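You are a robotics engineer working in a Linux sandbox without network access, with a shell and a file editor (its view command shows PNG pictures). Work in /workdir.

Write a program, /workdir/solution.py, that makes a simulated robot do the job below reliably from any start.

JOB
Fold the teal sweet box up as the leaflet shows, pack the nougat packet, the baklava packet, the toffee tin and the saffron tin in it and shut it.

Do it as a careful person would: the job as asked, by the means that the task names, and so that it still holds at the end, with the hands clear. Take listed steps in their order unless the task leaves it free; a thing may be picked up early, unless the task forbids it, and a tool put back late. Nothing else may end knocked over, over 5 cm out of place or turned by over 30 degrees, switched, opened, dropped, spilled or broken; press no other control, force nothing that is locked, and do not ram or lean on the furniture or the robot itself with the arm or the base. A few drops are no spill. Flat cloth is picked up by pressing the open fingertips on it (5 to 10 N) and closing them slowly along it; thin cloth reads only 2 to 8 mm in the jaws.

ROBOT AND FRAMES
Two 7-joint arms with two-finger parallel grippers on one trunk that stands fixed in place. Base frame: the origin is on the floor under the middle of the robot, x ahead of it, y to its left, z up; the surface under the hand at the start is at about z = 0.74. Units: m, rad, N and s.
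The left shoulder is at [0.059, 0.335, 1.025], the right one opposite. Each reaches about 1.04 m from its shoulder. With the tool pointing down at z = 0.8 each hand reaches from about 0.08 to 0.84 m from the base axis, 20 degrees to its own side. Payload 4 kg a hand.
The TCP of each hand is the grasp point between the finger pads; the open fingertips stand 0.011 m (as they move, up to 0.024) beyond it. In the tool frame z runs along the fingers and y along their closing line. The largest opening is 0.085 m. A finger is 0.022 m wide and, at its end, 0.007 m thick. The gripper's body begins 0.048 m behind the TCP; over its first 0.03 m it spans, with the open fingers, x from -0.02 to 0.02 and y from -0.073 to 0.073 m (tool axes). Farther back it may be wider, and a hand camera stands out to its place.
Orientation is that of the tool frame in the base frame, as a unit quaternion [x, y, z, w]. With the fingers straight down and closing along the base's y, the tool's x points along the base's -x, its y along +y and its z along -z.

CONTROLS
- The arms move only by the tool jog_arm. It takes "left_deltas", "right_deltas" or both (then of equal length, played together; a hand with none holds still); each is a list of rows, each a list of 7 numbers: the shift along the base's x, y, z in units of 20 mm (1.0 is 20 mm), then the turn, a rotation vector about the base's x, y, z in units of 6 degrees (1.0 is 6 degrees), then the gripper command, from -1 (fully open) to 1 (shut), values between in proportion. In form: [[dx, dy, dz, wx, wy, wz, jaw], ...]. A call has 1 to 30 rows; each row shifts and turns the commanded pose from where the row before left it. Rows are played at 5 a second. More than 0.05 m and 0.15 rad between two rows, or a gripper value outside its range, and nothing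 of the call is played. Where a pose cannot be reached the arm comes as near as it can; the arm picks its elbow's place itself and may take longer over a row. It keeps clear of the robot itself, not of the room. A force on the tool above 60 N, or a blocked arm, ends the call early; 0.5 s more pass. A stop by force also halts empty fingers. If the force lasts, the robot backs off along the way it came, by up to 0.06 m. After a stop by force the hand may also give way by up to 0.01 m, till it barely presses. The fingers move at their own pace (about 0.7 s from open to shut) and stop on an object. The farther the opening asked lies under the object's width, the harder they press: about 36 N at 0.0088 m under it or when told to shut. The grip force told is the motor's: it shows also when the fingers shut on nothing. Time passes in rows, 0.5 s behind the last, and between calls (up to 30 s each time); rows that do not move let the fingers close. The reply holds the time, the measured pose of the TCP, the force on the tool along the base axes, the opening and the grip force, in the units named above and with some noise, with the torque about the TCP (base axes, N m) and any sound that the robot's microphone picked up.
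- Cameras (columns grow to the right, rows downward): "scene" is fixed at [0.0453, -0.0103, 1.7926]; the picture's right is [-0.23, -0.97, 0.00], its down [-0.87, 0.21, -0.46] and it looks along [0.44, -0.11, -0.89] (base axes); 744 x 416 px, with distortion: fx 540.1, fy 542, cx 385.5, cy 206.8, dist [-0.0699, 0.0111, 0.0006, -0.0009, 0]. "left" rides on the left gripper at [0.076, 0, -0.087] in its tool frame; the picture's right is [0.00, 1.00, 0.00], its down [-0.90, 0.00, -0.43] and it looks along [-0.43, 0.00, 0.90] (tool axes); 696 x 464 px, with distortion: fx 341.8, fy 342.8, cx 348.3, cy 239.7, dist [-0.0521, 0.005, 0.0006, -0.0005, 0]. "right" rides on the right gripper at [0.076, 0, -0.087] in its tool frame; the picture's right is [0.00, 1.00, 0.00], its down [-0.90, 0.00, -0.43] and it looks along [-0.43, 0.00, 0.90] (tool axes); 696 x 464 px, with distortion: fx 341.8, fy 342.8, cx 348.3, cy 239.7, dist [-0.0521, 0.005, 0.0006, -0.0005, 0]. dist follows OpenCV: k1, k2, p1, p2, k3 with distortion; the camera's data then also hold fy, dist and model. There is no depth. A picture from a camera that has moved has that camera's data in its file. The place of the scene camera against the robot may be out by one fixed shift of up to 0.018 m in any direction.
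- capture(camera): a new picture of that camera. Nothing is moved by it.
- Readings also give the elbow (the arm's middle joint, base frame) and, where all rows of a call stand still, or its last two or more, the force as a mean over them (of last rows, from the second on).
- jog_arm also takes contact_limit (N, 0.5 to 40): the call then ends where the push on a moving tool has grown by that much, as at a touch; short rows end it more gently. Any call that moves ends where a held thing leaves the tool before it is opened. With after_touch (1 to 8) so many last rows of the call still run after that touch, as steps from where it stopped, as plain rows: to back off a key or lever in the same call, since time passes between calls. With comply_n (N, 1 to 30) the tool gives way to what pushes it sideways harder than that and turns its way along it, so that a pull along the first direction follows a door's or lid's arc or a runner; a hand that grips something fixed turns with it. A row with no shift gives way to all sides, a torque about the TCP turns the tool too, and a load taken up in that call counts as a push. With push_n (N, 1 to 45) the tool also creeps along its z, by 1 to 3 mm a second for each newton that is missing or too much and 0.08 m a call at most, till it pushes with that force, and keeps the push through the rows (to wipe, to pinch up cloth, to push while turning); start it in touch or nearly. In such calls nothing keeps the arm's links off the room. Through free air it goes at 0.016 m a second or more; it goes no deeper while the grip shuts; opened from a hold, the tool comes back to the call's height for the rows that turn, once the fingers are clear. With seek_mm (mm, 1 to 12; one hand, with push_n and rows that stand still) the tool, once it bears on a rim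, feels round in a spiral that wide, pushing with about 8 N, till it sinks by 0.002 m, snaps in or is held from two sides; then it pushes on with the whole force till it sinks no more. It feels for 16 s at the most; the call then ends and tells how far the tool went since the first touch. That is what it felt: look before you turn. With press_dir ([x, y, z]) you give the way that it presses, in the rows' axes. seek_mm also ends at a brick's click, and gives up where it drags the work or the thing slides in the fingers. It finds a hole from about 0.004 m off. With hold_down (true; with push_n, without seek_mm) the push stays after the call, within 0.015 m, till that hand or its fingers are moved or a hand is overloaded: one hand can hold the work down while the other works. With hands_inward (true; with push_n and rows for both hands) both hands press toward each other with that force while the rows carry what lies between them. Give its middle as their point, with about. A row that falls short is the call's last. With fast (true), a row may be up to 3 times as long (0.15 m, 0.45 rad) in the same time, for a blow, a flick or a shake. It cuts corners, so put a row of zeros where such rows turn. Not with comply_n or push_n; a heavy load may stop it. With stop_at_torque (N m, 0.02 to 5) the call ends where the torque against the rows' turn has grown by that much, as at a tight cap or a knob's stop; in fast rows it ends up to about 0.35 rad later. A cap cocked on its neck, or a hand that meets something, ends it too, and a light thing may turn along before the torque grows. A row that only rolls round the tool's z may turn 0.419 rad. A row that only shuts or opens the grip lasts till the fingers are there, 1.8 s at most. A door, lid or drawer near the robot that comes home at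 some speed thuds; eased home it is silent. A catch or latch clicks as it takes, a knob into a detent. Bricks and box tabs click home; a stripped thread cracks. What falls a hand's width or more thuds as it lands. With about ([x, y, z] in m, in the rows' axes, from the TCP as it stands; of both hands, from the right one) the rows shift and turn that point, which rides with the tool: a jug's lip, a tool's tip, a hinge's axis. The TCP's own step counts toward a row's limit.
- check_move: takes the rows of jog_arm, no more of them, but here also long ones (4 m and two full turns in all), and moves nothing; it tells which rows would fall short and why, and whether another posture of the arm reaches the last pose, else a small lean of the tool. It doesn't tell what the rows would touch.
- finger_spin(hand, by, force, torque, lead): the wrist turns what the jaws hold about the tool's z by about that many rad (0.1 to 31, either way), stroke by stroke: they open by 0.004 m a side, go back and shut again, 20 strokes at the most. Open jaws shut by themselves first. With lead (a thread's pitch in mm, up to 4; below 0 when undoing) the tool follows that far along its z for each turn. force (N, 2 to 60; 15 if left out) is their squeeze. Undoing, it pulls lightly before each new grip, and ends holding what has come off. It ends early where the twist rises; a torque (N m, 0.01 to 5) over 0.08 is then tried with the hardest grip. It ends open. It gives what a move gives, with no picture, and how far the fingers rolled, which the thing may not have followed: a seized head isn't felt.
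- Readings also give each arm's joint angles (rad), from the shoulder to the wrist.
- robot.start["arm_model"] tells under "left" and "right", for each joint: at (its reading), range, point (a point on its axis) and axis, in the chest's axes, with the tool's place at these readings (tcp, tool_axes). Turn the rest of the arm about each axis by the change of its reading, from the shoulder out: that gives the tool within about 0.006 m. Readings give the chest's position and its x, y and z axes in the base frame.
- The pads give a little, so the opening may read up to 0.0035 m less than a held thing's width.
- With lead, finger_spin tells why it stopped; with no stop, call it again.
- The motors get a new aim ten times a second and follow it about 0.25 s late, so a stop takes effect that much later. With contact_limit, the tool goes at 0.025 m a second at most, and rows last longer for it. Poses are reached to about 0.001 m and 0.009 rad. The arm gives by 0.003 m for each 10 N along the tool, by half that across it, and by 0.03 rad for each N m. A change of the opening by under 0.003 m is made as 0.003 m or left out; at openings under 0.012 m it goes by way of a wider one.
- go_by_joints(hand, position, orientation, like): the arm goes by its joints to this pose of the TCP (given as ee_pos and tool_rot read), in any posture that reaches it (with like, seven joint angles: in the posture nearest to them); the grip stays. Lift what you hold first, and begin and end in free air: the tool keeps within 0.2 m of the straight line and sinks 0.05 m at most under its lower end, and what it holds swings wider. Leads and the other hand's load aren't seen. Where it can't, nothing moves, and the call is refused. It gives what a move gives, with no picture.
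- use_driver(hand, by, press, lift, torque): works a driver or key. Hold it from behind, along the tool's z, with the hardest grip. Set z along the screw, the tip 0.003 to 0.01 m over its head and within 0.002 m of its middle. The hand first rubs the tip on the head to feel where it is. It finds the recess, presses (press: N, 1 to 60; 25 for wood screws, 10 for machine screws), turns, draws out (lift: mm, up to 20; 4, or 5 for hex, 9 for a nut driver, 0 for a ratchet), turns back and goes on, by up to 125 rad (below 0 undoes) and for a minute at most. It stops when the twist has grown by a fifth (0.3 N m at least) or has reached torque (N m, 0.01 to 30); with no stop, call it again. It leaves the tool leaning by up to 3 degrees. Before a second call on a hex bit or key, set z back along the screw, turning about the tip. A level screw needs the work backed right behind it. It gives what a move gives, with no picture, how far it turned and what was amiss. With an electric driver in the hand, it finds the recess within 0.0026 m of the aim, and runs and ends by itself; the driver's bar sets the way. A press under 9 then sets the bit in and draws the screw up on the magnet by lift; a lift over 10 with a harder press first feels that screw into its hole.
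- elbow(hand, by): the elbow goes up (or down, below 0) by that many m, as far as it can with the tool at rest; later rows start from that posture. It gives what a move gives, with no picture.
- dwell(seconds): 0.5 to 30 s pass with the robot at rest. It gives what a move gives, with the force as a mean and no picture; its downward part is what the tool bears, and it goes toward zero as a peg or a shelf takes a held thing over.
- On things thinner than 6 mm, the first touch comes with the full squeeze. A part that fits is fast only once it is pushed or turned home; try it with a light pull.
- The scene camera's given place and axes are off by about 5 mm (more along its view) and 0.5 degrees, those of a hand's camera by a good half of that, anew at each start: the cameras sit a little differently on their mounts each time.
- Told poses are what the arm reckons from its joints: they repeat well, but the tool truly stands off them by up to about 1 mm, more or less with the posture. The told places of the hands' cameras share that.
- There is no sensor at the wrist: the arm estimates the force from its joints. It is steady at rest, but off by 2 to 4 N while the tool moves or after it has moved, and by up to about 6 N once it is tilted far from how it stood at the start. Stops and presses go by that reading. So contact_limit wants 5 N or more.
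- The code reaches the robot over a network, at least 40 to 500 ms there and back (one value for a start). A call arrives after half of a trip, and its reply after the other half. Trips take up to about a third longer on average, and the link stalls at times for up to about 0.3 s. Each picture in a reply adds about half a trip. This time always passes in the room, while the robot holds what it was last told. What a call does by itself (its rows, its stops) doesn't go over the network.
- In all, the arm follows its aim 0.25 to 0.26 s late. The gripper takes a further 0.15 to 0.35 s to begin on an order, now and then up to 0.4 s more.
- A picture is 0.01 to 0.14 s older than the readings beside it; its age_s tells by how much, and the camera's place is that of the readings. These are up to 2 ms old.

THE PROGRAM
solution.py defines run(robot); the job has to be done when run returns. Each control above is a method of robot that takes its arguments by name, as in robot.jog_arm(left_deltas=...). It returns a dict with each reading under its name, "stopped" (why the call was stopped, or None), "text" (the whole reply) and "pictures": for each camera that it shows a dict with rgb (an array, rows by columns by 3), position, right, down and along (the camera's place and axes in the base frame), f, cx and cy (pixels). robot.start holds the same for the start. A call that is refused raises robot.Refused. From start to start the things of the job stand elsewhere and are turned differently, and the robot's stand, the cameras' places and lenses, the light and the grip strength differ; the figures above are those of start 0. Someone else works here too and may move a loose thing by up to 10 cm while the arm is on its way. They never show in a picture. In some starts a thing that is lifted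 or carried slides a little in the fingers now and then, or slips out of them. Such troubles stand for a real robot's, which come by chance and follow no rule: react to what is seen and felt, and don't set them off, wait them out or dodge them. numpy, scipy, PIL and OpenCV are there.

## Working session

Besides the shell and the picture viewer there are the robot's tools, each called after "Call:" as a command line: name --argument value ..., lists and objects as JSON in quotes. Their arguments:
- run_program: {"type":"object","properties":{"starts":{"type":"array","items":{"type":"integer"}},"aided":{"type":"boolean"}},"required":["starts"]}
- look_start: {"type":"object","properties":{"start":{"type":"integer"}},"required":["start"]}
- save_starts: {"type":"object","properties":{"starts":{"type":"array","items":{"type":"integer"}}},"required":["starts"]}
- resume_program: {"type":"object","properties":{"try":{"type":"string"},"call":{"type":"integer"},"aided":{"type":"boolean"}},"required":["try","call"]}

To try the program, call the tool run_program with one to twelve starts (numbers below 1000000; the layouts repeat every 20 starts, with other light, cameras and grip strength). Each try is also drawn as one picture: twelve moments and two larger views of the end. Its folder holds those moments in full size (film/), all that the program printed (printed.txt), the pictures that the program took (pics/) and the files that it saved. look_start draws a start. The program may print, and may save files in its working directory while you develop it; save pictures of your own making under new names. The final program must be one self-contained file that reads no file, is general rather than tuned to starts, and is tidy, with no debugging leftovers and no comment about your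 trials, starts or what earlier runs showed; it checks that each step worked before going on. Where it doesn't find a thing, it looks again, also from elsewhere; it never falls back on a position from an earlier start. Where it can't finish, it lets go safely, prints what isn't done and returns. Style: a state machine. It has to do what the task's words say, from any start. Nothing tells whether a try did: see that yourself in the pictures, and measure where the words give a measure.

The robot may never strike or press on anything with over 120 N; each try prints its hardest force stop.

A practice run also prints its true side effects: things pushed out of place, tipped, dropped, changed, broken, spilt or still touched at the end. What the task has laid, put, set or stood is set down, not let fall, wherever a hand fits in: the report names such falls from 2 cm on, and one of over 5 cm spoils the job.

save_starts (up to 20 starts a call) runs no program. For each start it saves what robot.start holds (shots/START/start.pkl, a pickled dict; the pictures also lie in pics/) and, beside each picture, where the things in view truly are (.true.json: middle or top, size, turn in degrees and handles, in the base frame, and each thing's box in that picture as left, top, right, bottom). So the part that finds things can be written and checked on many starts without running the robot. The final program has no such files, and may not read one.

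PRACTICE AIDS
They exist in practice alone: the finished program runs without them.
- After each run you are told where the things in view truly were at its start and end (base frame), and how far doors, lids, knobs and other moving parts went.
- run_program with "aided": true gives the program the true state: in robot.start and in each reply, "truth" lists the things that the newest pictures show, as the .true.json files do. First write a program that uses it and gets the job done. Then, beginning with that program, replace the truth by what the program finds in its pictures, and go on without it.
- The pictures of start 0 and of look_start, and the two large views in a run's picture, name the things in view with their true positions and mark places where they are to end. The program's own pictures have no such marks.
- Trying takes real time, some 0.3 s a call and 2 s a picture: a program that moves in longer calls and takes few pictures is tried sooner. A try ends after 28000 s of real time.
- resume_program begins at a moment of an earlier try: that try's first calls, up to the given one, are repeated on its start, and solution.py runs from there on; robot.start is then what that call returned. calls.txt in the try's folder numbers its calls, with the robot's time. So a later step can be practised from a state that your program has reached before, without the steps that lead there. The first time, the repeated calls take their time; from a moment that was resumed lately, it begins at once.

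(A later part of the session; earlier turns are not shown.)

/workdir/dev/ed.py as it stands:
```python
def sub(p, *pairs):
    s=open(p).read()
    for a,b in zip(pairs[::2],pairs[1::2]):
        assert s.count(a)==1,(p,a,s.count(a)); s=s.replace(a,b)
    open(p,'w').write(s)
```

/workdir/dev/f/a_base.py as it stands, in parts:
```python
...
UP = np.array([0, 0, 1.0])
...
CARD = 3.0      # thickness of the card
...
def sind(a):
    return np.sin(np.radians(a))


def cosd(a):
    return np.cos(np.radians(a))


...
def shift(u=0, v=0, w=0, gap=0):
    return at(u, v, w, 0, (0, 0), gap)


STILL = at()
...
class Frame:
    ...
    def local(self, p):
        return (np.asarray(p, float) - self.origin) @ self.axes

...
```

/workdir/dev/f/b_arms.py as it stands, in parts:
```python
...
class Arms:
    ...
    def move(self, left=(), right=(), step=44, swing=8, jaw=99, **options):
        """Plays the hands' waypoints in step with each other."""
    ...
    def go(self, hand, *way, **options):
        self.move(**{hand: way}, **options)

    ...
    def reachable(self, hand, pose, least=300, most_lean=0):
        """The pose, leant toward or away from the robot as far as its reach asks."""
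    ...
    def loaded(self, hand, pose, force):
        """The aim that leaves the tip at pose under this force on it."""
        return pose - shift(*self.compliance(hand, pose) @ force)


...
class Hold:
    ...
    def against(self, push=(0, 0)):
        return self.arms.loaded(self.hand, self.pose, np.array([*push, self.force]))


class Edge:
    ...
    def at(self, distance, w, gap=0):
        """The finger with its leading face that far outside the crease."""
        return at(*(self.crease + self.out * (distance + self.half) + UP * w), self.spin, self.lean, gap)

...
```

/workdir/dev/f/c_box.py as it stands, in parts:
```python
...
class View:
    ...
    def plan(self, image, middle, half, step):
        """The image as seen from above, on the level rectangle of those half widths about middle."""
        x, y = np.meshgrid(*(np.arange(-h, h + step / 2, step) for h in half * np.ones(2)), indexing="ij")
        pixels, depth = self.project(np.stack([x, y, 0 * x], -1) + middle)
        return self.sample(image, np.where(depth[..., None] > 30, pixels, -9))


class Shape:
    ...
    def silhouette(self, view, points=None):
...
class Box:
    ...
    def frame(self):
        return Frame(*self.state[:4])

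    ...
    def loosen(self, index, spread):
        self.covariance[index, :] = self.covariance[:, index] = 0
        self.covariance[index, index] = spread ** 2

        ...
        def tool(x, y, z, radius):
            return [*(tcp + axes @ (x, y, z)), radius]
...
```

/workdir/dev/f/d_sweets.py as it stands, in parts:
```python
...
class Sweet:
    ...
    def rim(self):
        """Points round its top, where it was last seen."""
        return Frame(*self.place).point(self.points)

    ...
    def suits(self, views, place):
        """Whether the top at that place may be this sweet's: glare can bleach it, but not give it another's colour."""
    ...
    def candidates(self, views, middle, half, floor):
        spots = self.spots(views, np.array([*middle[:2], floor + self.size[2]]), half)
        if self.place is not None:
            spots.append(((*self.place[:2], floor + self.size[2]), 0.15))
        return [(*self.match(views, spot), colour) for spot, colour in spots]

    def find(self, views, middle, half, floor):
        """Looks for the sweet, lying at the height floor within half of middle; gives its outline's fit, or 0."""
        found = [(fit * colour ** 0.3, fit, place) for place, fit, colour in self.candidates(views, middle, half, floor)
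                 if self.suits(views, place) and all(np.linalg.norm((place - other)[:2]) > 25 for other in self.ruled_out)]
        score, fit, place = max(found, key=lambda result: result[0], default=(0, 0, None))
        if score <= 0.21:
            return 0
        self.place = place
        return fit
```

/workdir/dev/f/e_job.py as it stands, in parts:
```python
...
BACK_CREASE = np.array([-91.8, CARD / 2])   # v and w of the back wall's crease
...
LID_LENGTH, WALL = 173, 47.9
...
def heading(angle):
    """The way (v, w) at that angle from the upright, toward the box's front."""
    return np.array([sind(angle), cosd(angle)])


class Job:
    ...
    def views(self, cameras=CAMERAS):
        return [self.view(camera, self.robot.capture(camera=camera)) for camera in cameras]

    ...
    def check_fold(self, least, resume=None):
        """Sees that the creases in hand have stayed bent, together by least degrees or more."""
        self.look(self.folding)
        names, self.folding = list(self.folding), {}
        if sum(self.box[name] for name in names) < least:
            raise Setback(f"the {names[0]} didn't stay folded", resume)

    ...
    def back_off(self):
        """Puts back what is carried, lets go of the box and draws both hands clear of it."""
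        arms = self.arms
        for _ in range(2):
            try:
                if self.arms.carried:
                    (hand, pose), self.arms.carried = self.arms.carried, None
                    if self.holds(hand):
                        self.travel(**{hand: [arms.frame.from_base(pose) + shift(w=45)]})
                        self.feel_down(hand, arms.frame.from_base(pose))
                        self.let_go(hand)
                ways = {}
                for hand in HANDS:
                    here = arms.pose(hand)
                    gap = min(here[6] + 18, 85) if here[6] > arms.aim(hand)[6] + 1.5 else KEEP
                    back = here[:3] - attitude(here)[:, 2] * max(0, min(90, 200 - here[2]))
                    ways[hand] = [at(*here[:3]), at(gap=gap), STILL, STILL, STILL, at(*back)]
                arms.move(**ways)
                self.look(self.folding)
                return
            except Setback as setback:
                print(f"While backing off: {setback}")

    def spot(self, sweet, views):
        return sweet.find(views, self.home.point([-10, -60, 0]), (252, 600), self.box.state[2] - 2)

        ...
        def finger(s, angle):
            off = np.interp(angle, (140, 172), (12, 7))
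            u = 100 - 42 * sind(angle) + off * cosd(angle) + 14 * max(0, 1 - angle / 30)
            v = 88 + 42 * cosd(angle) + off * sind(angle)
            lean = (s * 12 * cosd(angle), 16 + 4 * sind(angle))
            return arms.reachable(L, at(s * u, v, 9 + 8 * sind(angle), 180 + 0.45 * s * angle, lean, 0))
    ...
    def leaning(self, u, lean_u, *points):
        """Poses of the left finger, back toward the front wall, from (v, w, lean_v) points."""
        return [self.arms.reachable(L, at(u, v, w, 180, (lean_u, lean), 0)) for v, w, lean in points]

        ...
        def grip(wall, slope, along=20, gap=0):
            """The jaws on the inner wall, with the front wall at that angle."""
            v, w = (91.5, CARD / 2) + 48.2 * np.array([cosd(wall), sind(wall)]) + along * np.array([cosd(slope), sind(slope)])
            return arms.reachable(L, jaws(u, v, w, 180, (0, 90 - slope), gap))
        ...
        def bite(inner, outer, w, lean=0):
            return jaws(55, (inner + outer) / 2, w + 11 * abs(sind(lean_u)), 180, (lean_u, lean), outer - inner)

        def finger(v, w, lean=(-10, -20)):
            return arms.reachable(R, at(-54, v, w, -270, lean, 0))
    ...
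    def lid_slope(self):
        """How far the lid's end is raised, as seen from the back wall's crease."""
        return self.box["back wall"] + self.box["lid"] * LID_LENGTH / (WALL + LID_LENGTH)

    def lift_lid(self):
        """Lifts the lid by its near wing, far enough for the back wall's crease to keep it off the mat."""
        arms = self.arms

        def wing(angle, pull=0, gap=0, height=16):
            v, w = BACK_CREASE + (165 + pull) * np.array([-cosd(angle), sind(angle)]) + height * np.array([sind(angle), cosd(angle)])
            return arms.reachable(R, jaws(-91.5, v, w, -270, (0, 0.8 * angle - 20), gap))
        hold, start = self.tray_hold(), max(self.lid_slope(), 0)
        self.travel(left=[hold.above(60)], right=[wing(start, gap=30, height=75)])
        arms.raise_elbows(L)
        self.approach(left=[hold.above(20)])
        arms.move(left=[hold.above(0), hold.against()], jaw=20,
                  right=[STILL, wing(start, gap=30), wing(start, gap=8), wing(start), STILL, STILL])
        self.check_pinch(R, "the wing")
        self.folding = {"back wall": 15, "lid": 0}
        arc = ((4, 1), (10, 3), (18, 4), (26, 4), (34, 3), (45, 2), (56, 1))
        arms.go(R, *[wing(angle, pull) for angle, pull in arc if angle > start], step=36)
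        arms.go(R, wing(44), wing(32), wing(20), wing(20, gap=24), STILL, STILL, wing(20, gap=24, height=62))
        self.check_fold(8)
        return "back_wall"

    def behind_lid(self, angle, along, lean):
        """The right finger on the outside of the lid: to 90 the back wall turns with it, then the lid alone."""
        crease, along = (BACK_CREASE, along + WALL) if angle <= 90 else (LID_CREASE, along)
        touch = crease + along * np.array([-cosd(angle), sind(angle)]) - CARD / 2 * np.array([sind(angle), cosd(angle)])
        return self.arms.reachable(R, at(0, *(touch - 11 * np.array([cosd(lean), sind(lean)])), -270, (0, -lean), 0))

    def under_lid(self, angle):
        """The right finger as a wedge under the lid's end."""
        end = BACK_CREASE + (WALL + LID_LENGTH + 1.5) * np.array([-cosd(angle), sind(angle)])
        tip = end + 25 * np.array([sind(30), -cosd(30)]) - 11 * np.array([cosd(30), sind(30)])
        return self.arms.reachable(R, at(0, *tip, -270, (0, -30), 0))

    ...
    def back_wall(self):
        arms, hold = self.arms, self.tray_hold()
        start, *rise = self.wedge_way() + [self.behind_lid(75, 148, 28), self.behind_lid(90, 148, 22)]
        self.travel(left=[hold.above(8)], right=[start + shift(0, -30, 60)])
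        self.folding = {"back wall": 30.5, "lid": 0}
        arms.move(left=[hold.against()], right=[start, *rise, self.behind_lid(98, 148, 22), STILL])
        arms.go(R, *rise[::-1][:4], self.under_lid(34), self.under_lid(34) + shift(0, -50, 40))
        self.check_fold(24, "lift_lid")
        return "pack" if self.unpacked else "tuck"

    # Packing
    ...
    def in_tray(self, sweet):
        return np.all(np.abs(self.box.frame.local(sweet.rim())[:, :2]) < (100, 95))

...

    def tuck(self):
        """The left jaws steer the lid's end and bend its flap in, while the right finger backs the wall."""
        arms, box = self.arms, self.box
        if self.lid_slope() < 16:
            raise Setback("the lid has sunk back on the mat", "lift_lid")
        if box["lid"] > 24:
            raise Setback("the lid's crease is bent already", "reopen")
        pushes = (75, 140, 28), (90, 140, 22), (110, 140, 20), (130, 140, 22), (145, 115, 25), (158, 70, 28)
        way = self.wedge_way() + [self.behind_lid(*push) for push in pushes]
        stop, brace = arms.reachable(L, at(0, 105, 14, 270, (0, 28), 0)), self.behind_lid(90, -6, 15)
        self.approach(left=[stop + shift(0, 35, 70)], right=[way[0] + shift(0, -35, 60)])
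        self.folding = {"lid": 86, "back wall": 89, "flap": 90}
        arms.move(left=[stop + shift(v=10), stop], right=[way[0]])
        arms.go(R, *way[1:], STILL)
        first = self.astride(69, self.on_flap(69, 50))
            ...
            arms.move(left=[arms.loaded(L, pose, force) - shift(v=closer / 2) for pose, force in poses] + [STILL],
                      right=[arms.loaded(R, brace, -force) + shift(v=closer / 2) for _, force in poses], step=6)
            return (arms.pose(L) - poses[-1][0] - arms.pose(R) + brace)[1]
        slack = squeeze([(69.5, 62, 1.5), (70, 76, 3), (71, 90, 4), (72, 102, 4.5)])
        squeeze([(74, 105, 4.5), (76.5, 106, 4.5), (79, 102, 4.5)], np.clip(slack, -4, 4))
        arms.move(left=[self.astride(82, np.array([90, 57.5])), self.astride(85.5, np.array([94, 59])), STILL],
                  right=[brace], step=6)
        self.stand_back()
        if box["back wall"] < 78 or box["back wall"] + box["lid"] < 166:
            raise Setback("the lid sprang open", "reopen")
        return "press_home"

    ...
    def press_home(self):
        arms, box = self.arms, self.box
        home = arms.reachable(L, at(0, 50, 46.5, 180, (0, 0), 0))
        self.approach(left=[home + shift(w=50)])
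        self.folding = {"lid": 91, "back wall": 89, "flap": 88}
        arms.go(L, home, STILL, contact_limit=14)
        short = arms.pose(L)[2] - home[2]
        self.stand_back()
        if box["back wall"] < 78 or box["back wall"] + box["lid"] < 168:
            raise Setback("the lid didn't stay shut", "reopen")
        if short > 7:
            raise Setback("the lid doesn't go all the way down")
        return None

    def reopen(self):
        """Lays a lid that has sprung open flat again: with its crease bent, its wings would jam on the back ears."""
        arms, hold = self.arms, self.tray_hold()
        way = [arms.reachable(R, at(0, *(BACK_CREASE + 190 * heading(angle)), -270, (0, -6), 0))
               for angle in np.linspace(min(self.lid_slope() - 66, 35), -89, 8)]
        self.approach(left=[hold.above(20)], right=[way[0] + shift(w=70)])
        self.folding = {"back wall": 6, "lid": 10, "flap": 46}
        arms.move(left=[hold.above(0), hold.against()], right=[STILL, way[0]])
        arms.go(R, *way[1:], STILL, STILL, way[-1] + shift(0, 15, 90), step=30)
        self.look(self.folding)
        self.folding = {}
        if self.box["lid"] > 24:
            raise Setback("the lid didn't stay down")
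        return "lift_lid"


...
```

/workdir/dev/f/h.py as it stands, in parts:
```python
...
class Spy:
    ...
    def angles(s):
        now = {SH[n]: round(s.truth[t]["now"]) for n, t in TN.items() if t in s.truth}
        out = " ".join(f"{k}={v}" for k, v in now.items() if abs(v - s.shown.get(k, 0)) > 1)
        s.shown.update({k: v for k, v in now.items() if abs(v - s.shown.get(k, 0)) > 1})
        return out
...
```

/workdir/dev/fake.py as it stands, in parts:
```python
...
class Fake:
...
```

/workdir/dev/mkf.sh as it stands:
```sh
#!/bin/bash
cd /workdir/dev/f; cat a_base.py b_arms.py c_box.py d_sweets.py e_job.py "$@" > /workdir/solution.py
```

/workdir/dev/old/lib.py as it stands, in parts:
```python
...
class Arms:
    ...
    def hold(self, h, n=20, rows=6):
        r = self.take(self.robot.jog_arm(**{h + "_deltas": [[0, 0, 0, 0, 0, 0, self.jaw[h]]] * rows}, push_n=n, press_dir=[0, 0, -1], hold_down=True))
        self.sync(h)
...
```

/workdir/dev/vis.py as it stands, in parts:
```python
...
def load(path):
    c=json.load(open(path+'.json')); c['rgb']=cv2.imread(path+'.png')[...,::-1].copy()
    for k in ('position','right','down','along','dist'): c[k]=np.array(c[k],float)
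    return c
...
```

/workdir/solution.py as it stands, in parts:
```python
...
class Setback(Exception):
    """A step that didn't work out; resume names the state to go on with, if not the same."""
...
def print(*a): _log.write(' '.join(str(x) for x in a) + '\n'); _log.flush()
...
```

```bash
cd /workdir/runs; for s in 81; do echo "#### $s"; awk '/== tuck/{f=1} f' 045_start$s/log.txt | head -28 | cut -c1-190; done; for s in 85 89 93; do echo "### $s"; awk '/== reopen/{f=1} f' 045_start$s/log.txt | grep -E "LOOK|==" | head -12 | cut -c1-150; done
```

```text
#### 81
== tuck call 250 t447
 251 t453 travel l 1,140,84 d1,0,0 F-1,2,3 r 1,-347,145 d1,0,1 F-1,-1,-2 
  LOOK 254 ok=True q[352, 486] cpu0.27 at 612,-49,745,-2 err 0.7,1.1,0.9,0.0 
 255 t456 tuck l 0,105,14 d0,0,0 F-1,-1,1 r -1,-312,84 d-1,0,0 F-1,-2,0 
 256 t460 tuck r 0,-37,73 d0,0,1 F0,0,2 bw=90 l=68
 257 t466 tuck l -1,67,98 d-1,-1,0 F1,-1,2 g50.4/0 
 258 t468 tuck r -1,-105,40 d-1,-1,-1 F-1,-2,0 
 259 t471 squeeze l 0,52,81 d0,3,0 F0,3,2 g50.8/3 r 0,-105,41 d0,-4,0 F-2,-6,0 l=72 fl=95
 260 t473 squeeze l 0,53,63 d0,2,0 F-2,4,2 g50.8/2 r 0,-104,41 d0,-4,0 F-2,-7,0 l=78 fl=101 Fw=88
Setback in closing the lid and tucking its flap in: broken off on purpose at 82
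 261 t475 back_off l 0,85,147 d-1,0,0 F0,0,0 g50.4/0 r -1,-128,129 d-1,-1,1 F0,0,-1 bw=86 l=82 fl=91
  LOOK 264 ok=True q[366, 483] cpu0.26 at 611,-49,745,-2 err 0.1,0.9,0.9,-0.1 bw:86/86 l:82/82 fl:91/91
== tuck call 264 t475
Setback in closing the lid and tucking its flap in: the lid's crease is bent already
 265 t479 back_off l 0,104,196 d-1,0,0 F0,0,1 g50.4/0 r -1,-148,198 d-1,-1,1 F0,0,-1 nw=88
  LOOK 268 ok=True q[430, 570] cpu0.36 at 611,-49,745,-2 err 0.3,0.9,0.9,0.0 bw:85/86 l:83/82 fl:91/91
== reopen call 268 t479
 269 t485 travel l -1,88,73 d-1,0,0 F0,0,2 r -1,16,227 d-1,-1,0 F0,0,-1 
  LOOK 272 ok=True q[274, 382] cpu0.16 at 611,-49,745,-2 err -0.3,1.0,0.9,0.1 
 273 t488 reopen l -1,90,50 d4,0,8 F1,1,12 r 0,18,158 d0,1,0 F0,0,-1 l=85
 274 t493 reopen r 0,-267,95 d0,0,0 F0,0,-1 
  LOOK 277 ok=True q[217, 288] cpu0.29 at 611,-51,745,-2 err 1.0,0.4,0.9,0.4 bw:85/87 l:87/85 fl:84/91 nw:78/88
Setback in laying the lid back to close it anew: the lid didn't stay down
 278 t497 back_off l -15,107,138 d-1,0,1 F-1,0,2 r -2,-275,186 d-1,0,1 F0,-1,-2 
  LOOK 281 ok=True q[279, 359] cpu0.28 at 611,-51,745,-2 err 0.9,-0.1,0.9,0.4 nw:77/88
== reopen call 281 t497
 282 t502 travel l 0,88,73 d0,0,0 F0,2,2 r 1,17,227 d1,0,0 F1,-1,-1 
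  LOOK 285 ok=True q[277, 356] cpu0.21 at 610,-51,745,-2 err 0.5,0.0,0.9,0.3 fl:83/91 nw:76/88
### 85
== reopen call 284 t533
  LOOK 288 ok=True q[219, 351] cpu0.31 at 650,130,744,-3 err -0.4,0.1,0.4,-0.3 
  LOOK 293 ok=True q[161, 362, 161, 362] cpu0.88 at 651,131,744,-4 err 2.0,0.9,0.4,-0.7 bw:7/50 l:4/8 fl:44/46
== lift_lid call 293 t549
  LOOK 299 ok=True q[199, 399, 199, 399] cpu1.06 at 650,131,744,-4 err 1.3,1.1,0.4,-1.0 
  LOOK 305 ok=True q[145, 311, 145, 311] cpu1.09 at 650,131,744,-4 err 0.9,1.4,0.4,-0.4 bw:11/3 l:5/3
== back_wall call 305 t569
  LOOK 311 ok=True q[230, 463, 219, 450] cpu1.13 at 649,131,744,-4 err 0.3,0.6,0.4,0.0 bw:10/3 l:5/3
  LOOK 315 ok=True q[294, 527, 294, 527] cpu0.71 at 650,130,744,-4 err 0.6,0.4,0.4,0.0 
== lift_lid call 315 t588
  LOOK 321 ok=True q[184, 378, 184, 378] cpu1.03 at 650,131,744,-4 err 0.9,1.2,0.4,-0.2 bw:11/3
  LOOK 327 ok=True q[155, 317, 155, 317] cpu1.14 at 649,132,744,-4 err 1.4,1.9,0.4,-0.4 bw:10/3 l:-1/-3
### 89
== reopen call 273 t543
  LOOK 277 ok=True q[240, 409, 240, 409] cpu0.97 at 490,192,743,2 err -1.9,2.1,-0.4,0.4 fl:96/51
  LOOK 282 ok=True q[204, 380, 204, 380] cpu1.15 at 490,192,743,2 err -1.2,2.0,-0.4,0.3 bw:5/48 l:5/8 fl:47/49
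== lift_lid call 282 t560
  LOOK 288 ok=True q[235, 392, 235, 392] cpu1.12 at 490,192,743,2 err -1.2,1.9,-0.4,0.0 
  LOOK 294 ok=True q[190, 345, 190, 345] cpu1.12 at 489,191,743,2 err -2.1,2.0,-0.4,0.0 bw:6/3 l:15/16
== back_wall call 294 t583
  LOOK 300 ok=True q[226, 419, 226, 419] cpu0.79 at 489,191,743,2 err -1.9,1.1,-0.4,0.0 bw:17/3 l:11/17
== tuck call 300 t596
  LOOK 304 ok=True q[269, 472, 269, 472] cpu0.74 at 489,191,743,2 err -1.7,0.7,-0.4,0.1 bw:18/3
  LOOK 316 ok=True q[300, 550, 300, 550] cpu1.21 at 489,192,743,2 err -1.6,0.8,-0.4,0.1 bw:85/87 l:90/88 fl:90/90
== press_home call 316 t630
### 93
== reopen call 276 t421
  LOOK 280 ok=True q[309, 438] cpu0.29 at 632,126,744,0 err 0.1,-0.3,0.8,-0.4 fl:99/49
  LOOK 285 ok=True q[232, 303] cpu0.34 at 632,126,744,0 err 0.0,-0.3,0.8,-0.5 bw:4/49 l:6/8 fl:48/47
== lift_lid call 285 t433
  LOOK 291 ok=True q[251, 323] cpu0.10 at 632,126,744,-1 err 0.2,-0.2,0.8,-0.5 
  LOOK 297 ok=True q[224, 296] cpu0.23 at 632,126,744,-1 err -0.1,-0.5,0.8,-0.5 bw:6/3 l:17/16
== back_wall call 297 t448
  LOOK 303 ok=True q[280, 333] cpu0.21 at 632,125,744,0 err -0.3,-0.6,0.8,-0.4 bw:13/3 l:18/17
== tuck call 303 t457
  LOOK 307 ok=True q[369, 494] cpu0.25 at 632,127,744,-1 err -0.2,1.3,0.8,-0.5 bw:17/3
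  LOOK 319 ok=True q[361, 524] cpu0.28 at 632,133,744,-1 err 0.7,0.1,0.8,-0.3 bw:85/87 l:90/88 fl:90/90
== press_home call 319 t484
```

```bash
cd /workdir/dev; python3 - <<'E'
from ed import sub
sub('f/e_job.py',
'''        self.check_fold(8)
        return "back_wall"
''','''        self.check_fold(8)
        return "back_wall" if self.unpacked else "tuck"
''',
'''        self.check_fold(24, "lift_lid")
        return "pack" if self.unpacked else "tuck"
''','''        self.check_fold(24, "lift_lid")
        return "pack"
''',
'''        arms, box = self.arms, self.box
        if self.lid_slope() < 16:
            raise Setback("the lid has sunk back on the mat", "lift_lid")
        if box["lid"] > 24:
''','''        arms = self.arms
        if self.lid_is_down(166):
            return "press_home"
        if self.lid_slope() < 9:
            raise Setback("the lid has sunk back on the mat", "lift_lid")
        if self.box["lid"] > 24:
''',
'''        if box["back wall"] < 78 or box["back wall"] + box["lid"] < 166:
''','''        if not self.lid_is_down(166):
''',
'''        arms, box = self.arms, self.box
        home = arms''','''        arms = self.arms
        home = arms''',
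'''        if box["back wall"] < 78 or box["back wall"] + box["lid"] < 168:
''','''        if not self.lid_is_down(168):
''',
'''    def tuck(self):
''','''    def lid_is_down(self, least):
        """Whether the back wall stands, and it and the lid are together bent by least degrees."""
        return self.box["back wall"] >= 78 and self.box["back wall"] + self.box["lid"] >= least

    def tuck(self):
''',
'''            raise Setback("the lid didn't stay down")
        return "lift_lid"
''','''            raise Setback("the lid didn't stay down")
        return "tuck"
''')
E
./mkf.sh; awk 'length>120{print FILENAME": "FNR": "length}' f/[a-e]_*.py | wc -l; awk 'length>128{print FILENAME": "FNR": "length}' f/[a-e]_*.py; python3 -m pyflakes /workdir/solution.py; python3 -m pycodestyle --max-line-length=130 /workdir/solution.py | head; cat fake2.py
```

```text
21
f/c_box.py: 323: 134
f/c_box.py: 340: 130
f/e_job.py: 151: 129
f/e_job.py: 284: 136
f/e_job.py: 288: 129
f/e_job.py: 368: 140
f/e_job.py: 369: 138
f/e_job.py: 449: 133
"""Dry run with stubbed vision and contact: checks row limits and Python errors."""
import sys, os, importlib.util, numpy as np
src=open('/workdir/dev/fake.py').read(); exec(src[:src.index("os.chdir")])
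os.chdir('/workdir/tmp')
for k in sys.argv[1:]:
    sp = importlib.util.spec_from_file_location('sol', '/workdir/solution.py'); m = importlib.util.module_from_spec(sp); sp.loader.exec_module(m)
    f = Fake(int(k)); T={t['name']:t for t in f.start['truth']}
    def follow(self, views, expected):
        t=T['teal sweet box']; self.state[:4]=t['centre'][0]*1000,t['centre'][1]*1000,744,t['yaw']%360-180
        for n,a in expected.items(): self[n]=a
        return True
    m.Box.follow=follow; m.Box.search=lambda *a:None; m.Job.views=lambda s,c=m.CAMERAS:[f.capture(x) and None for x in c]; m.Box.grey_balance=lambda *a:None; m.Sweet.match=lambda s,v,spot,*a:(np.array([*spot,0]),0.5)
    give=m.Arms.give; m.Arms.give=lambda s,h: (lambda p:np.array([np.sign(p[0])*9*(abs(p[0])>100),9*np.sign(p[1]),0]))(s.pose(h))
    m.Job.check_pinch=lambda *a:None; m.Job.holds=lambda *a:True
    def find(s,*a): t=T[s.name]; s.place=s.place if np.size(a[2])==1 and a[2]<100 else np.array([t['centre'][0]*1000,t['centre'][1]*1000,764,t['yaw']]); s.n=getattr(s,'n',0)+1; return True
    m.Sweet.find=find
    land=m.Job.land
    def land2(s,*a):
        s.box.end_calibration(); land(s,*a); a[0].crease[2]+=4
    m.Job.land=land2
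    mv=m.Arms.move
    def mv2(s,*a,**k):
        mv(s,*a,**k); [ST.append((round(s.stretch(h,s.aim(h))),h[0],sys._getframe(2).f_code.co_name,round(s.aim(h)[3]))) for h in m.HANDS]; s.clicks+=abs(s.gap('left')-13)<0.1
    m.Arms.move=mv2
    ST=[]; m.run(f); print(k, 'ok', f.r['clock'], f.calls, min(ST), max(ST))
    if os.path.exists('log.txt'): print(''.join(l for l in open('log.txt') if not l.startswith(' ') or 'File' in l or 'Error' in l or '-v' in os.environ.get('V','')))
python3.13: No module named pyflakes
python3.13: No module named pycodestyle
```

```bash
cd /workdir/dev; awk 'length>120{print FILENAME": "FNR": "$0}' f/[a-e]_*.py
```

```text
f/b_arms.py: 164:     gaps = [(abs(x - mid_x) - half_x, abs(abs(y) - mid_y) - half_y, z + back) for mid_x, half_x, mid_y, half_y, back in parts]
f/c_box.py: 243:             self.loosen(index, 0.7 if name in self.firm else 10 if name in expected else 4 if abs(self[name]) > 3 else 0.7)
f/c_box.py: 274:         pairs = [(15, 0), (30, 0), (30, 15), (42, 20), (42, 40), (53, 57), (65, 35), (70, 70), (88, 45), (88, 72), (89, 92)]
f/c_box.py: 323:             match = sum(cv2.matchTemplate(vote, view.plan(shape.silhouette(view).astype(np.float32), middle, 372, step), cv2.TM_CCORR)
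f/c_box.py: 340:         chains = [[tool(0, s * (half + 3), 16, 14), tool(0, s * (half + 12), -22, 20), tool(0, s * 56, -55, 24)] for s in (-1, 1)]
f/d_sweets.py: 136:                  if self.suits(views, place) and all(np.linalg.norm((place - other)[:2]) > 25 for other in self.ruled_out)]
f/e_job.py: 151:         rims = [self.box.frame.local(sweet.rim()) for sweet in self.sweets if self.spot(sweet, views) or sweet.place is not None]
f/e_job.py: 203:         up = [edge.at(38 * scale, 3)] + [edge.at(d * scale, w * scale) for d, w in ((35, 9), (30, 16), (20, 23), (3, 27))]
f/e_job.py: 284:         steps = [(0, 0, 5), (0, 6, 5), (0, 12, 3)] + [(a, 12, 0) for a in (4, 8, 12, 16, 20, 27, 32, 40, 46)] + [(53, 9, 0), (60, 7, 0)]
f/e_job.py: 288:         arms.move(left=[edge.at(16, 43), *self.leaning(u, 0, (185, 44, 5), (206, 24, 18), (206, 7, 30))], right=[hold.against()])
f/e_job.py: 302:             v, w = (91.5, CARD / 2) + 48.2 * np.array([cosd(wall), sind(wall)]) + along * np.array([cosd(slope), sind(slope)])
f/e_job.py: 311:         pull = [grip(*angles) for angles in ((12, 68), (24, 75), (36, 82), (50, 88), (62, 92), (74, 95)) if angles[0] > wall]
f/e_job.py: 344:         arms.go(L, *self.leaning(35, 4, (146, 30, 35), (135, 38, 35), (121, 47, 35), (105, 55, 34), (88, 62, 31)), step=18)
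f/e_job.py: 368:             arms.go(L, at(35, 50, 52), at(50, 72, 80, 180, (lean_u, 8)), bite(44, 99, 75), STILL, STILL, bite(44, 99, 54), bite(44, 98, 40))
f/e_job.py: 369:             arms.move(left=[bite(44, 97, 36), bite(47, 95, 28), bite(52, 94, 22)], right=[finger(48, 30), finger(50, 22), finger(54, 15)])
f/e_job.py: 380:                 arms.move(left=[STILL, at(gap=13), STILL, STILL, STILL], right=[arms.loaded(R, top - shift(w=5), force * UP)])
f/e_job.py: 417:             arms.go(R, *[finger(s, a) for a in (0, 30, 60, 90, 120)], finger(s, 150, 13), finger(s, 172, 8), STILL, step=24)
f/e_job.py: 449:             v, w = BACK_CREASE + (165 + pull) * np.array([-cosd(angle), sind(angle)]) + height * np.array([sind(angle), cosd(angle)])
f/e_job.py: 545:         spins = range(0, 301, 30) if sweet.round else [a for a in (across - 180, across, across + 180) if -20 <= a <= 320]
f/e_job.py: 642:         if not (sweet.find(self.views([hand]), arms.frame.origin, 92, arms.frame.origin[2] + CARD) and self.in_tray(sweet)):
f/e_job.py: 682:         arms.go(L, stop + shift(v=14), stop + shift(0, 50, 60), at(v=160, w=135), first + shift(w=30), STILL, first, STILL)
```

```bash
cd /workdir/dev; mkdir -p old/f046pre; cp f/*.py old/f046pre/; python3 - <<'E'
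from ed import sub
sub('f/b_arms.py',
'''    gaps = [(abs(x - mid_x) - half_x, abs(abs(y) - mid_y) - half_y, z + back) for mid_x, half_x, mid_y, half_y, back in parts]
''','''    gaps = [(abs(x - mid_x) - half_x, abs(abs(y) - mid_y) - half_y, z + back)
            for mid_x, half_x, mid_y, half_y, back in parts]
''')
sub('f/c_box.py',
'''            self.loosen(index, 0.7 if name in self.firm else 10 if name in expected else 4 if abs(self[name]) > 3 else 0.7)
''','''            spread = 10 if name in expected else 4 if abs(self[name]) > 3 else 0.7
            self.loosen(index, 0.7 if name in self.firm else spread)
''',
'''        pairs = [(15, 0), (30, 0), (30, 15), (42, 20), (42, 40), (53, 57), (65, 35), (70, 70), (88, 45), (88, 72), (89, 92)]
''','''        pairs = [(15, 0), (30, 0), (30, 15), (42, 20), (42, 40), (53, 57),
                 (65, 35), (70, 70), (88, 45), (88, 72), (89, 92)]
''',
'''            match = sum(cv2.matchTemplate(vote, view.plan(shape.silhouette(view).astype(np.float32), middle, 372, step), cv2.TM_CCORR)
                        for view, vote in zip(views, votes))
''','''            outlines = [view.plan(shape.silhouette(view).astype(np.float32), middle, 372, step) for view in views]
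            match = sum(cv2.matchTemplate(vote, outline, cv2.TM_CCORR) for vote, outline in zip(votes, outlines))
''',
'''        chains = [[tool(0, s * (half + 3), 16, 14), tool(0, s * (half + 12), -22, 20), tool(0, s * 56, -55, 24)] for s in (-1, 1)]
''','''        chains = [[tool(0, s * (half + 3), 16, 14), tool(0, s * (half + 12), -22, 20), tool(0, s * 56, -55, 24)]
                  for s in (-1, 1)]
''')
sub('f/d_sweets.py',
'''        found = [(fit * colour ** 0.3, fit, place) for place, fit, colour in self.candidates(views, middle, half, floor)
                 if self.suits(views, place) and all(np.linalg.norm((place - other)[:2]) > 25 for other in self.ruled_out)]
''','''        found = [(fit * colour ** 0.3, fit, place) for place, fit, colour in self.candidates(views, middle, half, floor)
                 if self.suits(views, place)
                 and all(np.linalg.norm((place - other)[:2]) > 25 for other in self.ruled_out)]
''')
sub('f/e_job.py',
'''        rims = [self.box.frame.local(sweet.rim()) for sweet in self.sweets if self.spot(sweet, views) or sweet.place is not None]
        rims = np.vstack([np.full((1, 3), 1e3), *rims])
''','''        known = [sweet for sweet in self.sweets if self.spot(sweet, views) or sweet.place is not None]
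        rims = np.vstack([np.full((1, 3), 1e3), *(self.box.frame.local(sweet.rim()) for sweet in known)])
''',
'''        up = [edge.at(38 * scale, 3)] + [edge.at(d * scale, w * scale) for d, w in ((35, 9), (30, 16), (20, 23), (3, 27))]
''','''        up = [edge.at(38 * scale, 3)]
        up += [edge.at(d * scale, w * scale) for d, w in ((35, 9), (30, 16), (20, 23), (3, 27))]
''',
'''        steps = [(0, 0, 5), (0, 6, 5), (0, 12, 3)] + [(a, 12, 0) for a in (4, 8, 12, 16, 20, 27, 32, 40, 46)] + [(53, 9, 0), (60, 7, 0)]
''','''        steps = [(0, 0, 5), (0, 6, 5), (0, 12, 3)] + [(a, 12, 0) for a in (4, 8, 12, 16, 20, 27, 32, 40, 46)]
        steps += [(53, 9, 0), (60, 7, 0)]
''',
'''        arms.move(left=[edge.at(16, 43), *self.leaning(u, 0, (185, 44, 5), (206, 24, 18), (206, 7, 30))], right=[hold.against()])
''','''        arms.move(left=[edge.at(16, 43), *self.leaning(u, 0, (185, 44, 5), (206, 24, 18), (206, 7, 30))],
                  right=[hold.against()])
''',
'''            v, w = (91.5, CARD / 2) + 48.2 * np.array([cosd(wall), sind(wall)]) + along * np.array([cosd(slope), sind(slope)])
''','''            v, w = (91.5, CARD / 2) + 48.2 * heading(90 - wall) + along * heading(90 - slope)
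''',
'''        pull = [grip(*angles) for angles in ((12, 68), (24, 75), (36, 82), (50, 88), (62, 92), (74, 95)) if angles[0] > wall]
''','''        arc = (12, 68), (24, 75), (36, 82), (50, 88), (62, 92), (74, 95)
        pull = [grip(*angles) for angles in arc if angles[0] > wall]
''',
'''        arms.go(L, *self.leaning(35, 4, (146, 30, 35), (135, 38, 35), (121, 47, 35), (105, 55, 34), (88, 62, 31)), step=18)
''','''        arms.go(L, *self.leaning(35, 4, (146, 30, 35), (135, 38, 35), (121, 47, 35), (105, 55, 34), (88, 62, 31)),
                step=18)
''',
'''            arms.go(L, at(35, 50, 52), at(50, 72, 80, 180, (lean_u, 8)), bite(44, 99, 75), STILL, STILL, bite(44, 99, 54), bite(44, 98, 40))
            arms.move(left=[bite(44, 97, 36), bite(47, 95, 28), bite(52, 94, 22)], right=[finger(48, 30), finger(50, 22), finger(54, 15)])
''','''            arms.go(L, at(35, 50, 52), at(50, 72, 80, 180, (lean_u, 8)), bite(44, 99, 75), STILL, STILL,
                    bite(44, 99, 54), bite(44, 98, 40))
            arms.move(left=[bite(44, 97, 36), bite(47, 95, 28), bite(52, 94, 22)],
                      right=[finger(48, 30), finger(50, 22), finger(54, 15)])
''',
'''                arms.move(left=[STILL, at(gap=13), STILL, STILL, STILL], right=[arms.loaded(R, top - shift(w=5), force * UP)])
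''','''                arms.move(left=[STILL, at(gap=13), STILL, STILL, STILL],
                          right=[arms.loaded(R, top - shift(w=5), force * UP)])
''',
'''            arms.go(R, *[finger(s, a) for a in (0, 30, 60, 90, 120)], finger(s, 150, 13), finger(s, 172, 8), STILL, step=24)
''','''            arms.go(R, *[finger(s, a) for a in (0, 30, 60, 90, 120)], finger(s, 150, 13), finger(s, 172, 8), STILL,
                    step=24)
''',
'''            v, w = BACK_CREASE + (165 + pull) * np.array([-cosd(angle), sind(angle)]) + height * np.array([sind(angle), cosd(angle)])
''','''            v, w = BACK_CREASE + (165 + pull) * heading(angle - 90) + height * heading(angle)
''',
'''        touch = crease + along * np.array([-cosd(angle), sind(angle)]) - CARD / 2 * np.array([sind(angle), cosd(angle)])
        return self.arms.reachable(R, at(0, *(touch - 11 * np.array([cosd(lean), sind(lean)])), -270, (0, -lean), 0))
''','''        touch = crease + along * heading(angle - 90) - CARD / 2 * heading(angle)
        return self.arms.reachable(R, at(0, *(touch - 11 * heading(90 - lean)), -270, (0, -lean), 0))
''',
'''        end = BACK_CREASE + (WALL + LID_LENGTH + 1.5) * np.array([-cosd(angle), sind(angle)])
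        tip = end + 25 * np.array([sind(30), -cosd(30)]) - 11 * np.array([cosd(30), sind(30)])
''','''        end = BACK_CREASE + (WALL + LID_LENGTH + 1.5) * heading(angle - 90)
        tip = end - 25 * heading(-30) - 11 * heading(60)
''',
'''        spins = range(0, 301, 30) if sweet.round else [a for a in (across - 180, across, across + 180) if -20 <= a <= 320]
''','''        spins = range(0, 301, 30) if sweet.round else [a for a in np.add(across, (-180, 0, 180)) if -20 <= a <= 320]
''',
'''        if not (sweet.find(self.views([hand]), arms.frame.origin, 92, arms.frame.origin[2] + CARD) and self.in_tray(sweet)):
''','''        middle = arms.frame.origin
        if not (sweet.find(self.views([hand]), middle, 92, middle[2] + CARD) and self.in_tray(sweet)):
''',
'''        arms.go(L, stop + shift(v=14), stop + shift(0, 50, 60), at(v=160, w=135), first + shift(w=30), STILL, first, STILL)
''','''        arms.go(L, stop + shift(v=14), stop + shift(0, 50, 60), at(v=160, w=135), first + shift(w=30), STILL,
                first, STILL)
''')
E
awk 'length>120{print FILENAME": "FNR": "$0}' f/[a-e]_*.py; sed -n 1,40p fake.py
```

```text
"""Dry run of solution.py on a contact-free stand-in: checks row limits, counts time."""
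import sys, pickle, json, numpy as np, os, importlib.util
from scipy.spatial.transform import Rotation as Rot
class Fake:
    class Refused(Exception): pass
    def __init__(s, k):
        s.start = pickle.load(open(f'/workdir/shots/{k}/start.pkl', 'rb'))
        tr = {}
        for c in ('scene', 'left', 'right'):
            j = json.load(open(f'/workdir/shots/{k}/pics/000_{c}.true.json'))
            for t in (j if isinstance(j, list) else j.get('things', j.get('truth'))): tr[t['name']] = t
        s.start['truth'] = list(tr.values())
        s.r = dict(s.start); s.r['clock'] = 0.0; s.r['text'] = ''; s.calls = 0
    def jog_arm(s, left_deltas=None, right_deltas=None, **kw):
        r = dict(s.r); n = 0; s.calls += 1
        for h, rows in (('left', left_deltas), ('right', right_deltas)):
            if rows is None: continue
            n = len(rows); assert 1 <= n <= 30
            p = np.array(r[h + '_ee_pos']); q = Rot.from_quat(r[h + '_tool_rot'])
            for w in rows:
                w = np.array(w); assert np.isfinite(w).all(), w
                m = 3 if kw.get('fast') else 1
                m = 2.79 if m == 1 and np.linalg.norm(w[:3]) < 0.01 else m
                assert np.linalg.norm(w[:3]) * .02 <= .05 * m and np.radians(np.linalg.norm(w[3:6]) * 6) <= .15 * m and abs(w[6]) <= 1, w
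                p = p + w[:3] * .02; q = Rot.from_rotvec(np.radians(w[3:6] * 6)) * q
            r[h + '_ee_pos'] = list(p); r[h + '_tool_rot'] = list(q.as_quat()); r[h + '_finger_gap'] = (1 - w[6]) * .0425
        r['clock'] = round(r['clock'] + n * .2 + .65, 1); r['stopped'] = None; s.r = r
        return r
    def go_by_joints(s, hand, position, orientation, like=None):
        s.r = dict(s.r, clock=s.r['clock'] + 4, stopped=None); s.r[hand + '_ee_pos'] = position; s.r[hand + '_tool_rot'] = orientation; return s.r
    def dwell(s, seconds): s.r = dict(s.r, clock=s.r['clock'] + seconds); return s.r
    def elbow(s, hand, by): return s.r
    def capture(s, camera): s.r = dict(s.r, clock=round(s.r['clock'] + .2, 1)); return dict(text='', pictures=s.start['pictures'])
os.chdir('/workdir/tmp')
for k in sys.argv[1:]:
    sp = importlib.util.spec_from_file_location('sol', '/workdir/solution.py'); m = importlib.util.module_from_spec(sp); sp.loader.exec_module(m)
    f = Fake(int(k)); m.run(f); print(k, 'ok', f.r['clock'], f.calls)
```

```bash
cd /workdir/dev; cat > eq.py <<'E'
"""Rows of the dry run, saved for comparing two builds."""
import sys,pickle
out=sys.argv.pop(1); ROWS=[]
src=open('/workdir/dev/fake2.py').read()
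src=src.replace("os.chdir('/workdir/tmp')","os.chdir('/workdir/tmp'); _j=Fake.jog_arm\ndef _jj(s,**k): ROWS.append(k); return _j(s,**k)\nFake.jog_arm=_jj",1)
exec(src); pickle.dump(ROWS,open(out,'wb'))
E
rm -f /workdir/tmp/log.txt
(cd old/f046pre; cat a_base.py b_arms.py c_box.py d_sweets.py e_job.py > /workdir/solution.py); python3 eq.py /tmp/a.pkl 0 5 9 13; ./mkf.sh; python3 eq.py /tmp/b.pkl 0 5 9 13
python3 - <<'E'
import pickle,numpy as np
a,b=(pickle.load(open(f'/tmp/{x}.pkl','rb')) for x in 'ab')
print(len(a),len(b),max(np.abs(np.array(x[k])-np.array(y[k])).max() for x,y in zip(a,b) for k in x))
E
grep -n -B3 -A2 '^# ---' /workdir/solution.py; grep -nE 'open\(|pickle|truth|import ' /workdir/solution.py; wc /workdir/solution.py
```

```text
The box is folded, packed and shut.
0 ok 357.0 138 (291, 'r', 'land2', -180) (690, 'l', 'approach', 180)
The box is folded, packed and shut.
5 ok 358.0 138 (409, 'l', 'front_ears', 180) (725, 'l', 'run', 180)
The box is folded, packed and shut.
9 ok 359.0 138 (312, 'l', 'front_ears', 180) (709, 'r', 'let_go', -270)
The box is folded, packed and shut.
13 ok 357.3 138 (382, 'l', 'front_ears', 180) (722, 'r', 'pinch', -270)
The box is folded, packed and shut.
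0 ok 357.0 138 (291, 'r', 'land2', -180) (690, 'l', 'approach', 180)
The box is folded, packed and shut.
5 ok 358.0 138 (409, 'l', 'front_ears', 180) (725, 'l', 'run', 180)
The box is folded, packed and shut.
9 ok 359.0 138 (312, 'l', 'front_ears', 180) (709, 'r', 'let_go', -270)
The box is folded, packed and shut.
13 ok 357.3 138 (382, 'l', 'front_ears', 180) (722, 'r', 'pinch', -270)
76-        self.resume = resume
77-
78-
79:# --------------------------------------------------------------- moving the arms
80-
81-class Arms:
--
279-        return pose + change
280-
281-
282:# ---------------------------------------------------------------- seeing the box
283-
284-def mirrored(half):
--
631-
632-
633-
634:# ------------------------------------------------------------- seeing the sweets
635-
636-# name -> size, how much a colour is that of its top, and its place (u, v) in the box
--
772-        self.place = place
773-        return fit
774-
775:# ----------------------------------------------------------------------- the job
776-
777-CAMERAS = ("scene", L, R)
8:import re
10:import cv2
11:import numpy as np
12:from scipy.spatial.transform import Rotation
1504:    def reopen(self):
 1521  9504 77050 /workdir/solution.pyTraceback (most recent call last):
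  File "<stdin>", line 3, in <module>
  File "<stdin>", line 3, in <genexpr>
TypeError: numpy boolean subtract, the `-` operator, is not supported, use the bitwise_xor, the `^` operator, or the logical_xor function instead.
```

```bash
cd /workdir/dev; python3 - <<'E'
import pickle,numpy as np
a,b=(pickle.load(open(f'/tmp/{x}.pkl','rb')) for x in 'ab')
print(len(a),len(b),max(np.abs(np.array(x[k],float)-np.array(y[k],float)).max() for x,y in zip(a,b) for k in x))
E
sed -i '1d' f/d_sweets.py; sed -i '1i\\' f/e_job.py; sed -i '1i\\' f/d_sweets.py; head -4 f/d_sweets.py | cat -A | head -4; tail -3 f/c_box.py | cat -A | tail -2; ./mkf.sh; grep -n -B3 -A1 '^# ---' /workdir/solution.py
```

```text
552 552 5.773159728050814e-15
$
$
# ------------------------------------------------------------- seeing the sweets$
$
    return np.vstack(balls)$
$
76-        self.resume = resume
77-
78-
79:# --------------------------------------------------------------- moving the arms
80-
--
279-        return pose + change
280-
281-
282:# ---------------------------------------------------------------- seeing the box
283-
--
631-
632-
633-
634:# ------------------------------------------------------------- seeing the sweets
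635-
--
773-        return fit
774-
775-
776:# ----------------------------------------------------------------------- the job
777-
```

```bash
cd /workdir/dev; sed -i '$d' f/c_box.py; tail -2 f/c_box.py; ./mkf.sh; grep -n -B3 -A1 '^# ---.*sweets' /workdir/solution.py; python3 -c "import ast;ast.parse(open('/workdir/solution.py').read())"; mkdir -p old/f046; cp f/*.py old/f046/; cp /workdir/solution.py old/f046/solution.py; md5sum /workdir/solution.py
```

```text
            balls += [np.linspace(a, b, 10) for a, b in zip(chain, chain[1:])]
    return np.vstack(balls)
630-    return np.vstack(balls)
631-
632-
633:# ------------------------------------------------------------- seeing the sweets
634-
3126e146417e8fb5c31a0fbe9a26e189  /workdir/solution.py
```

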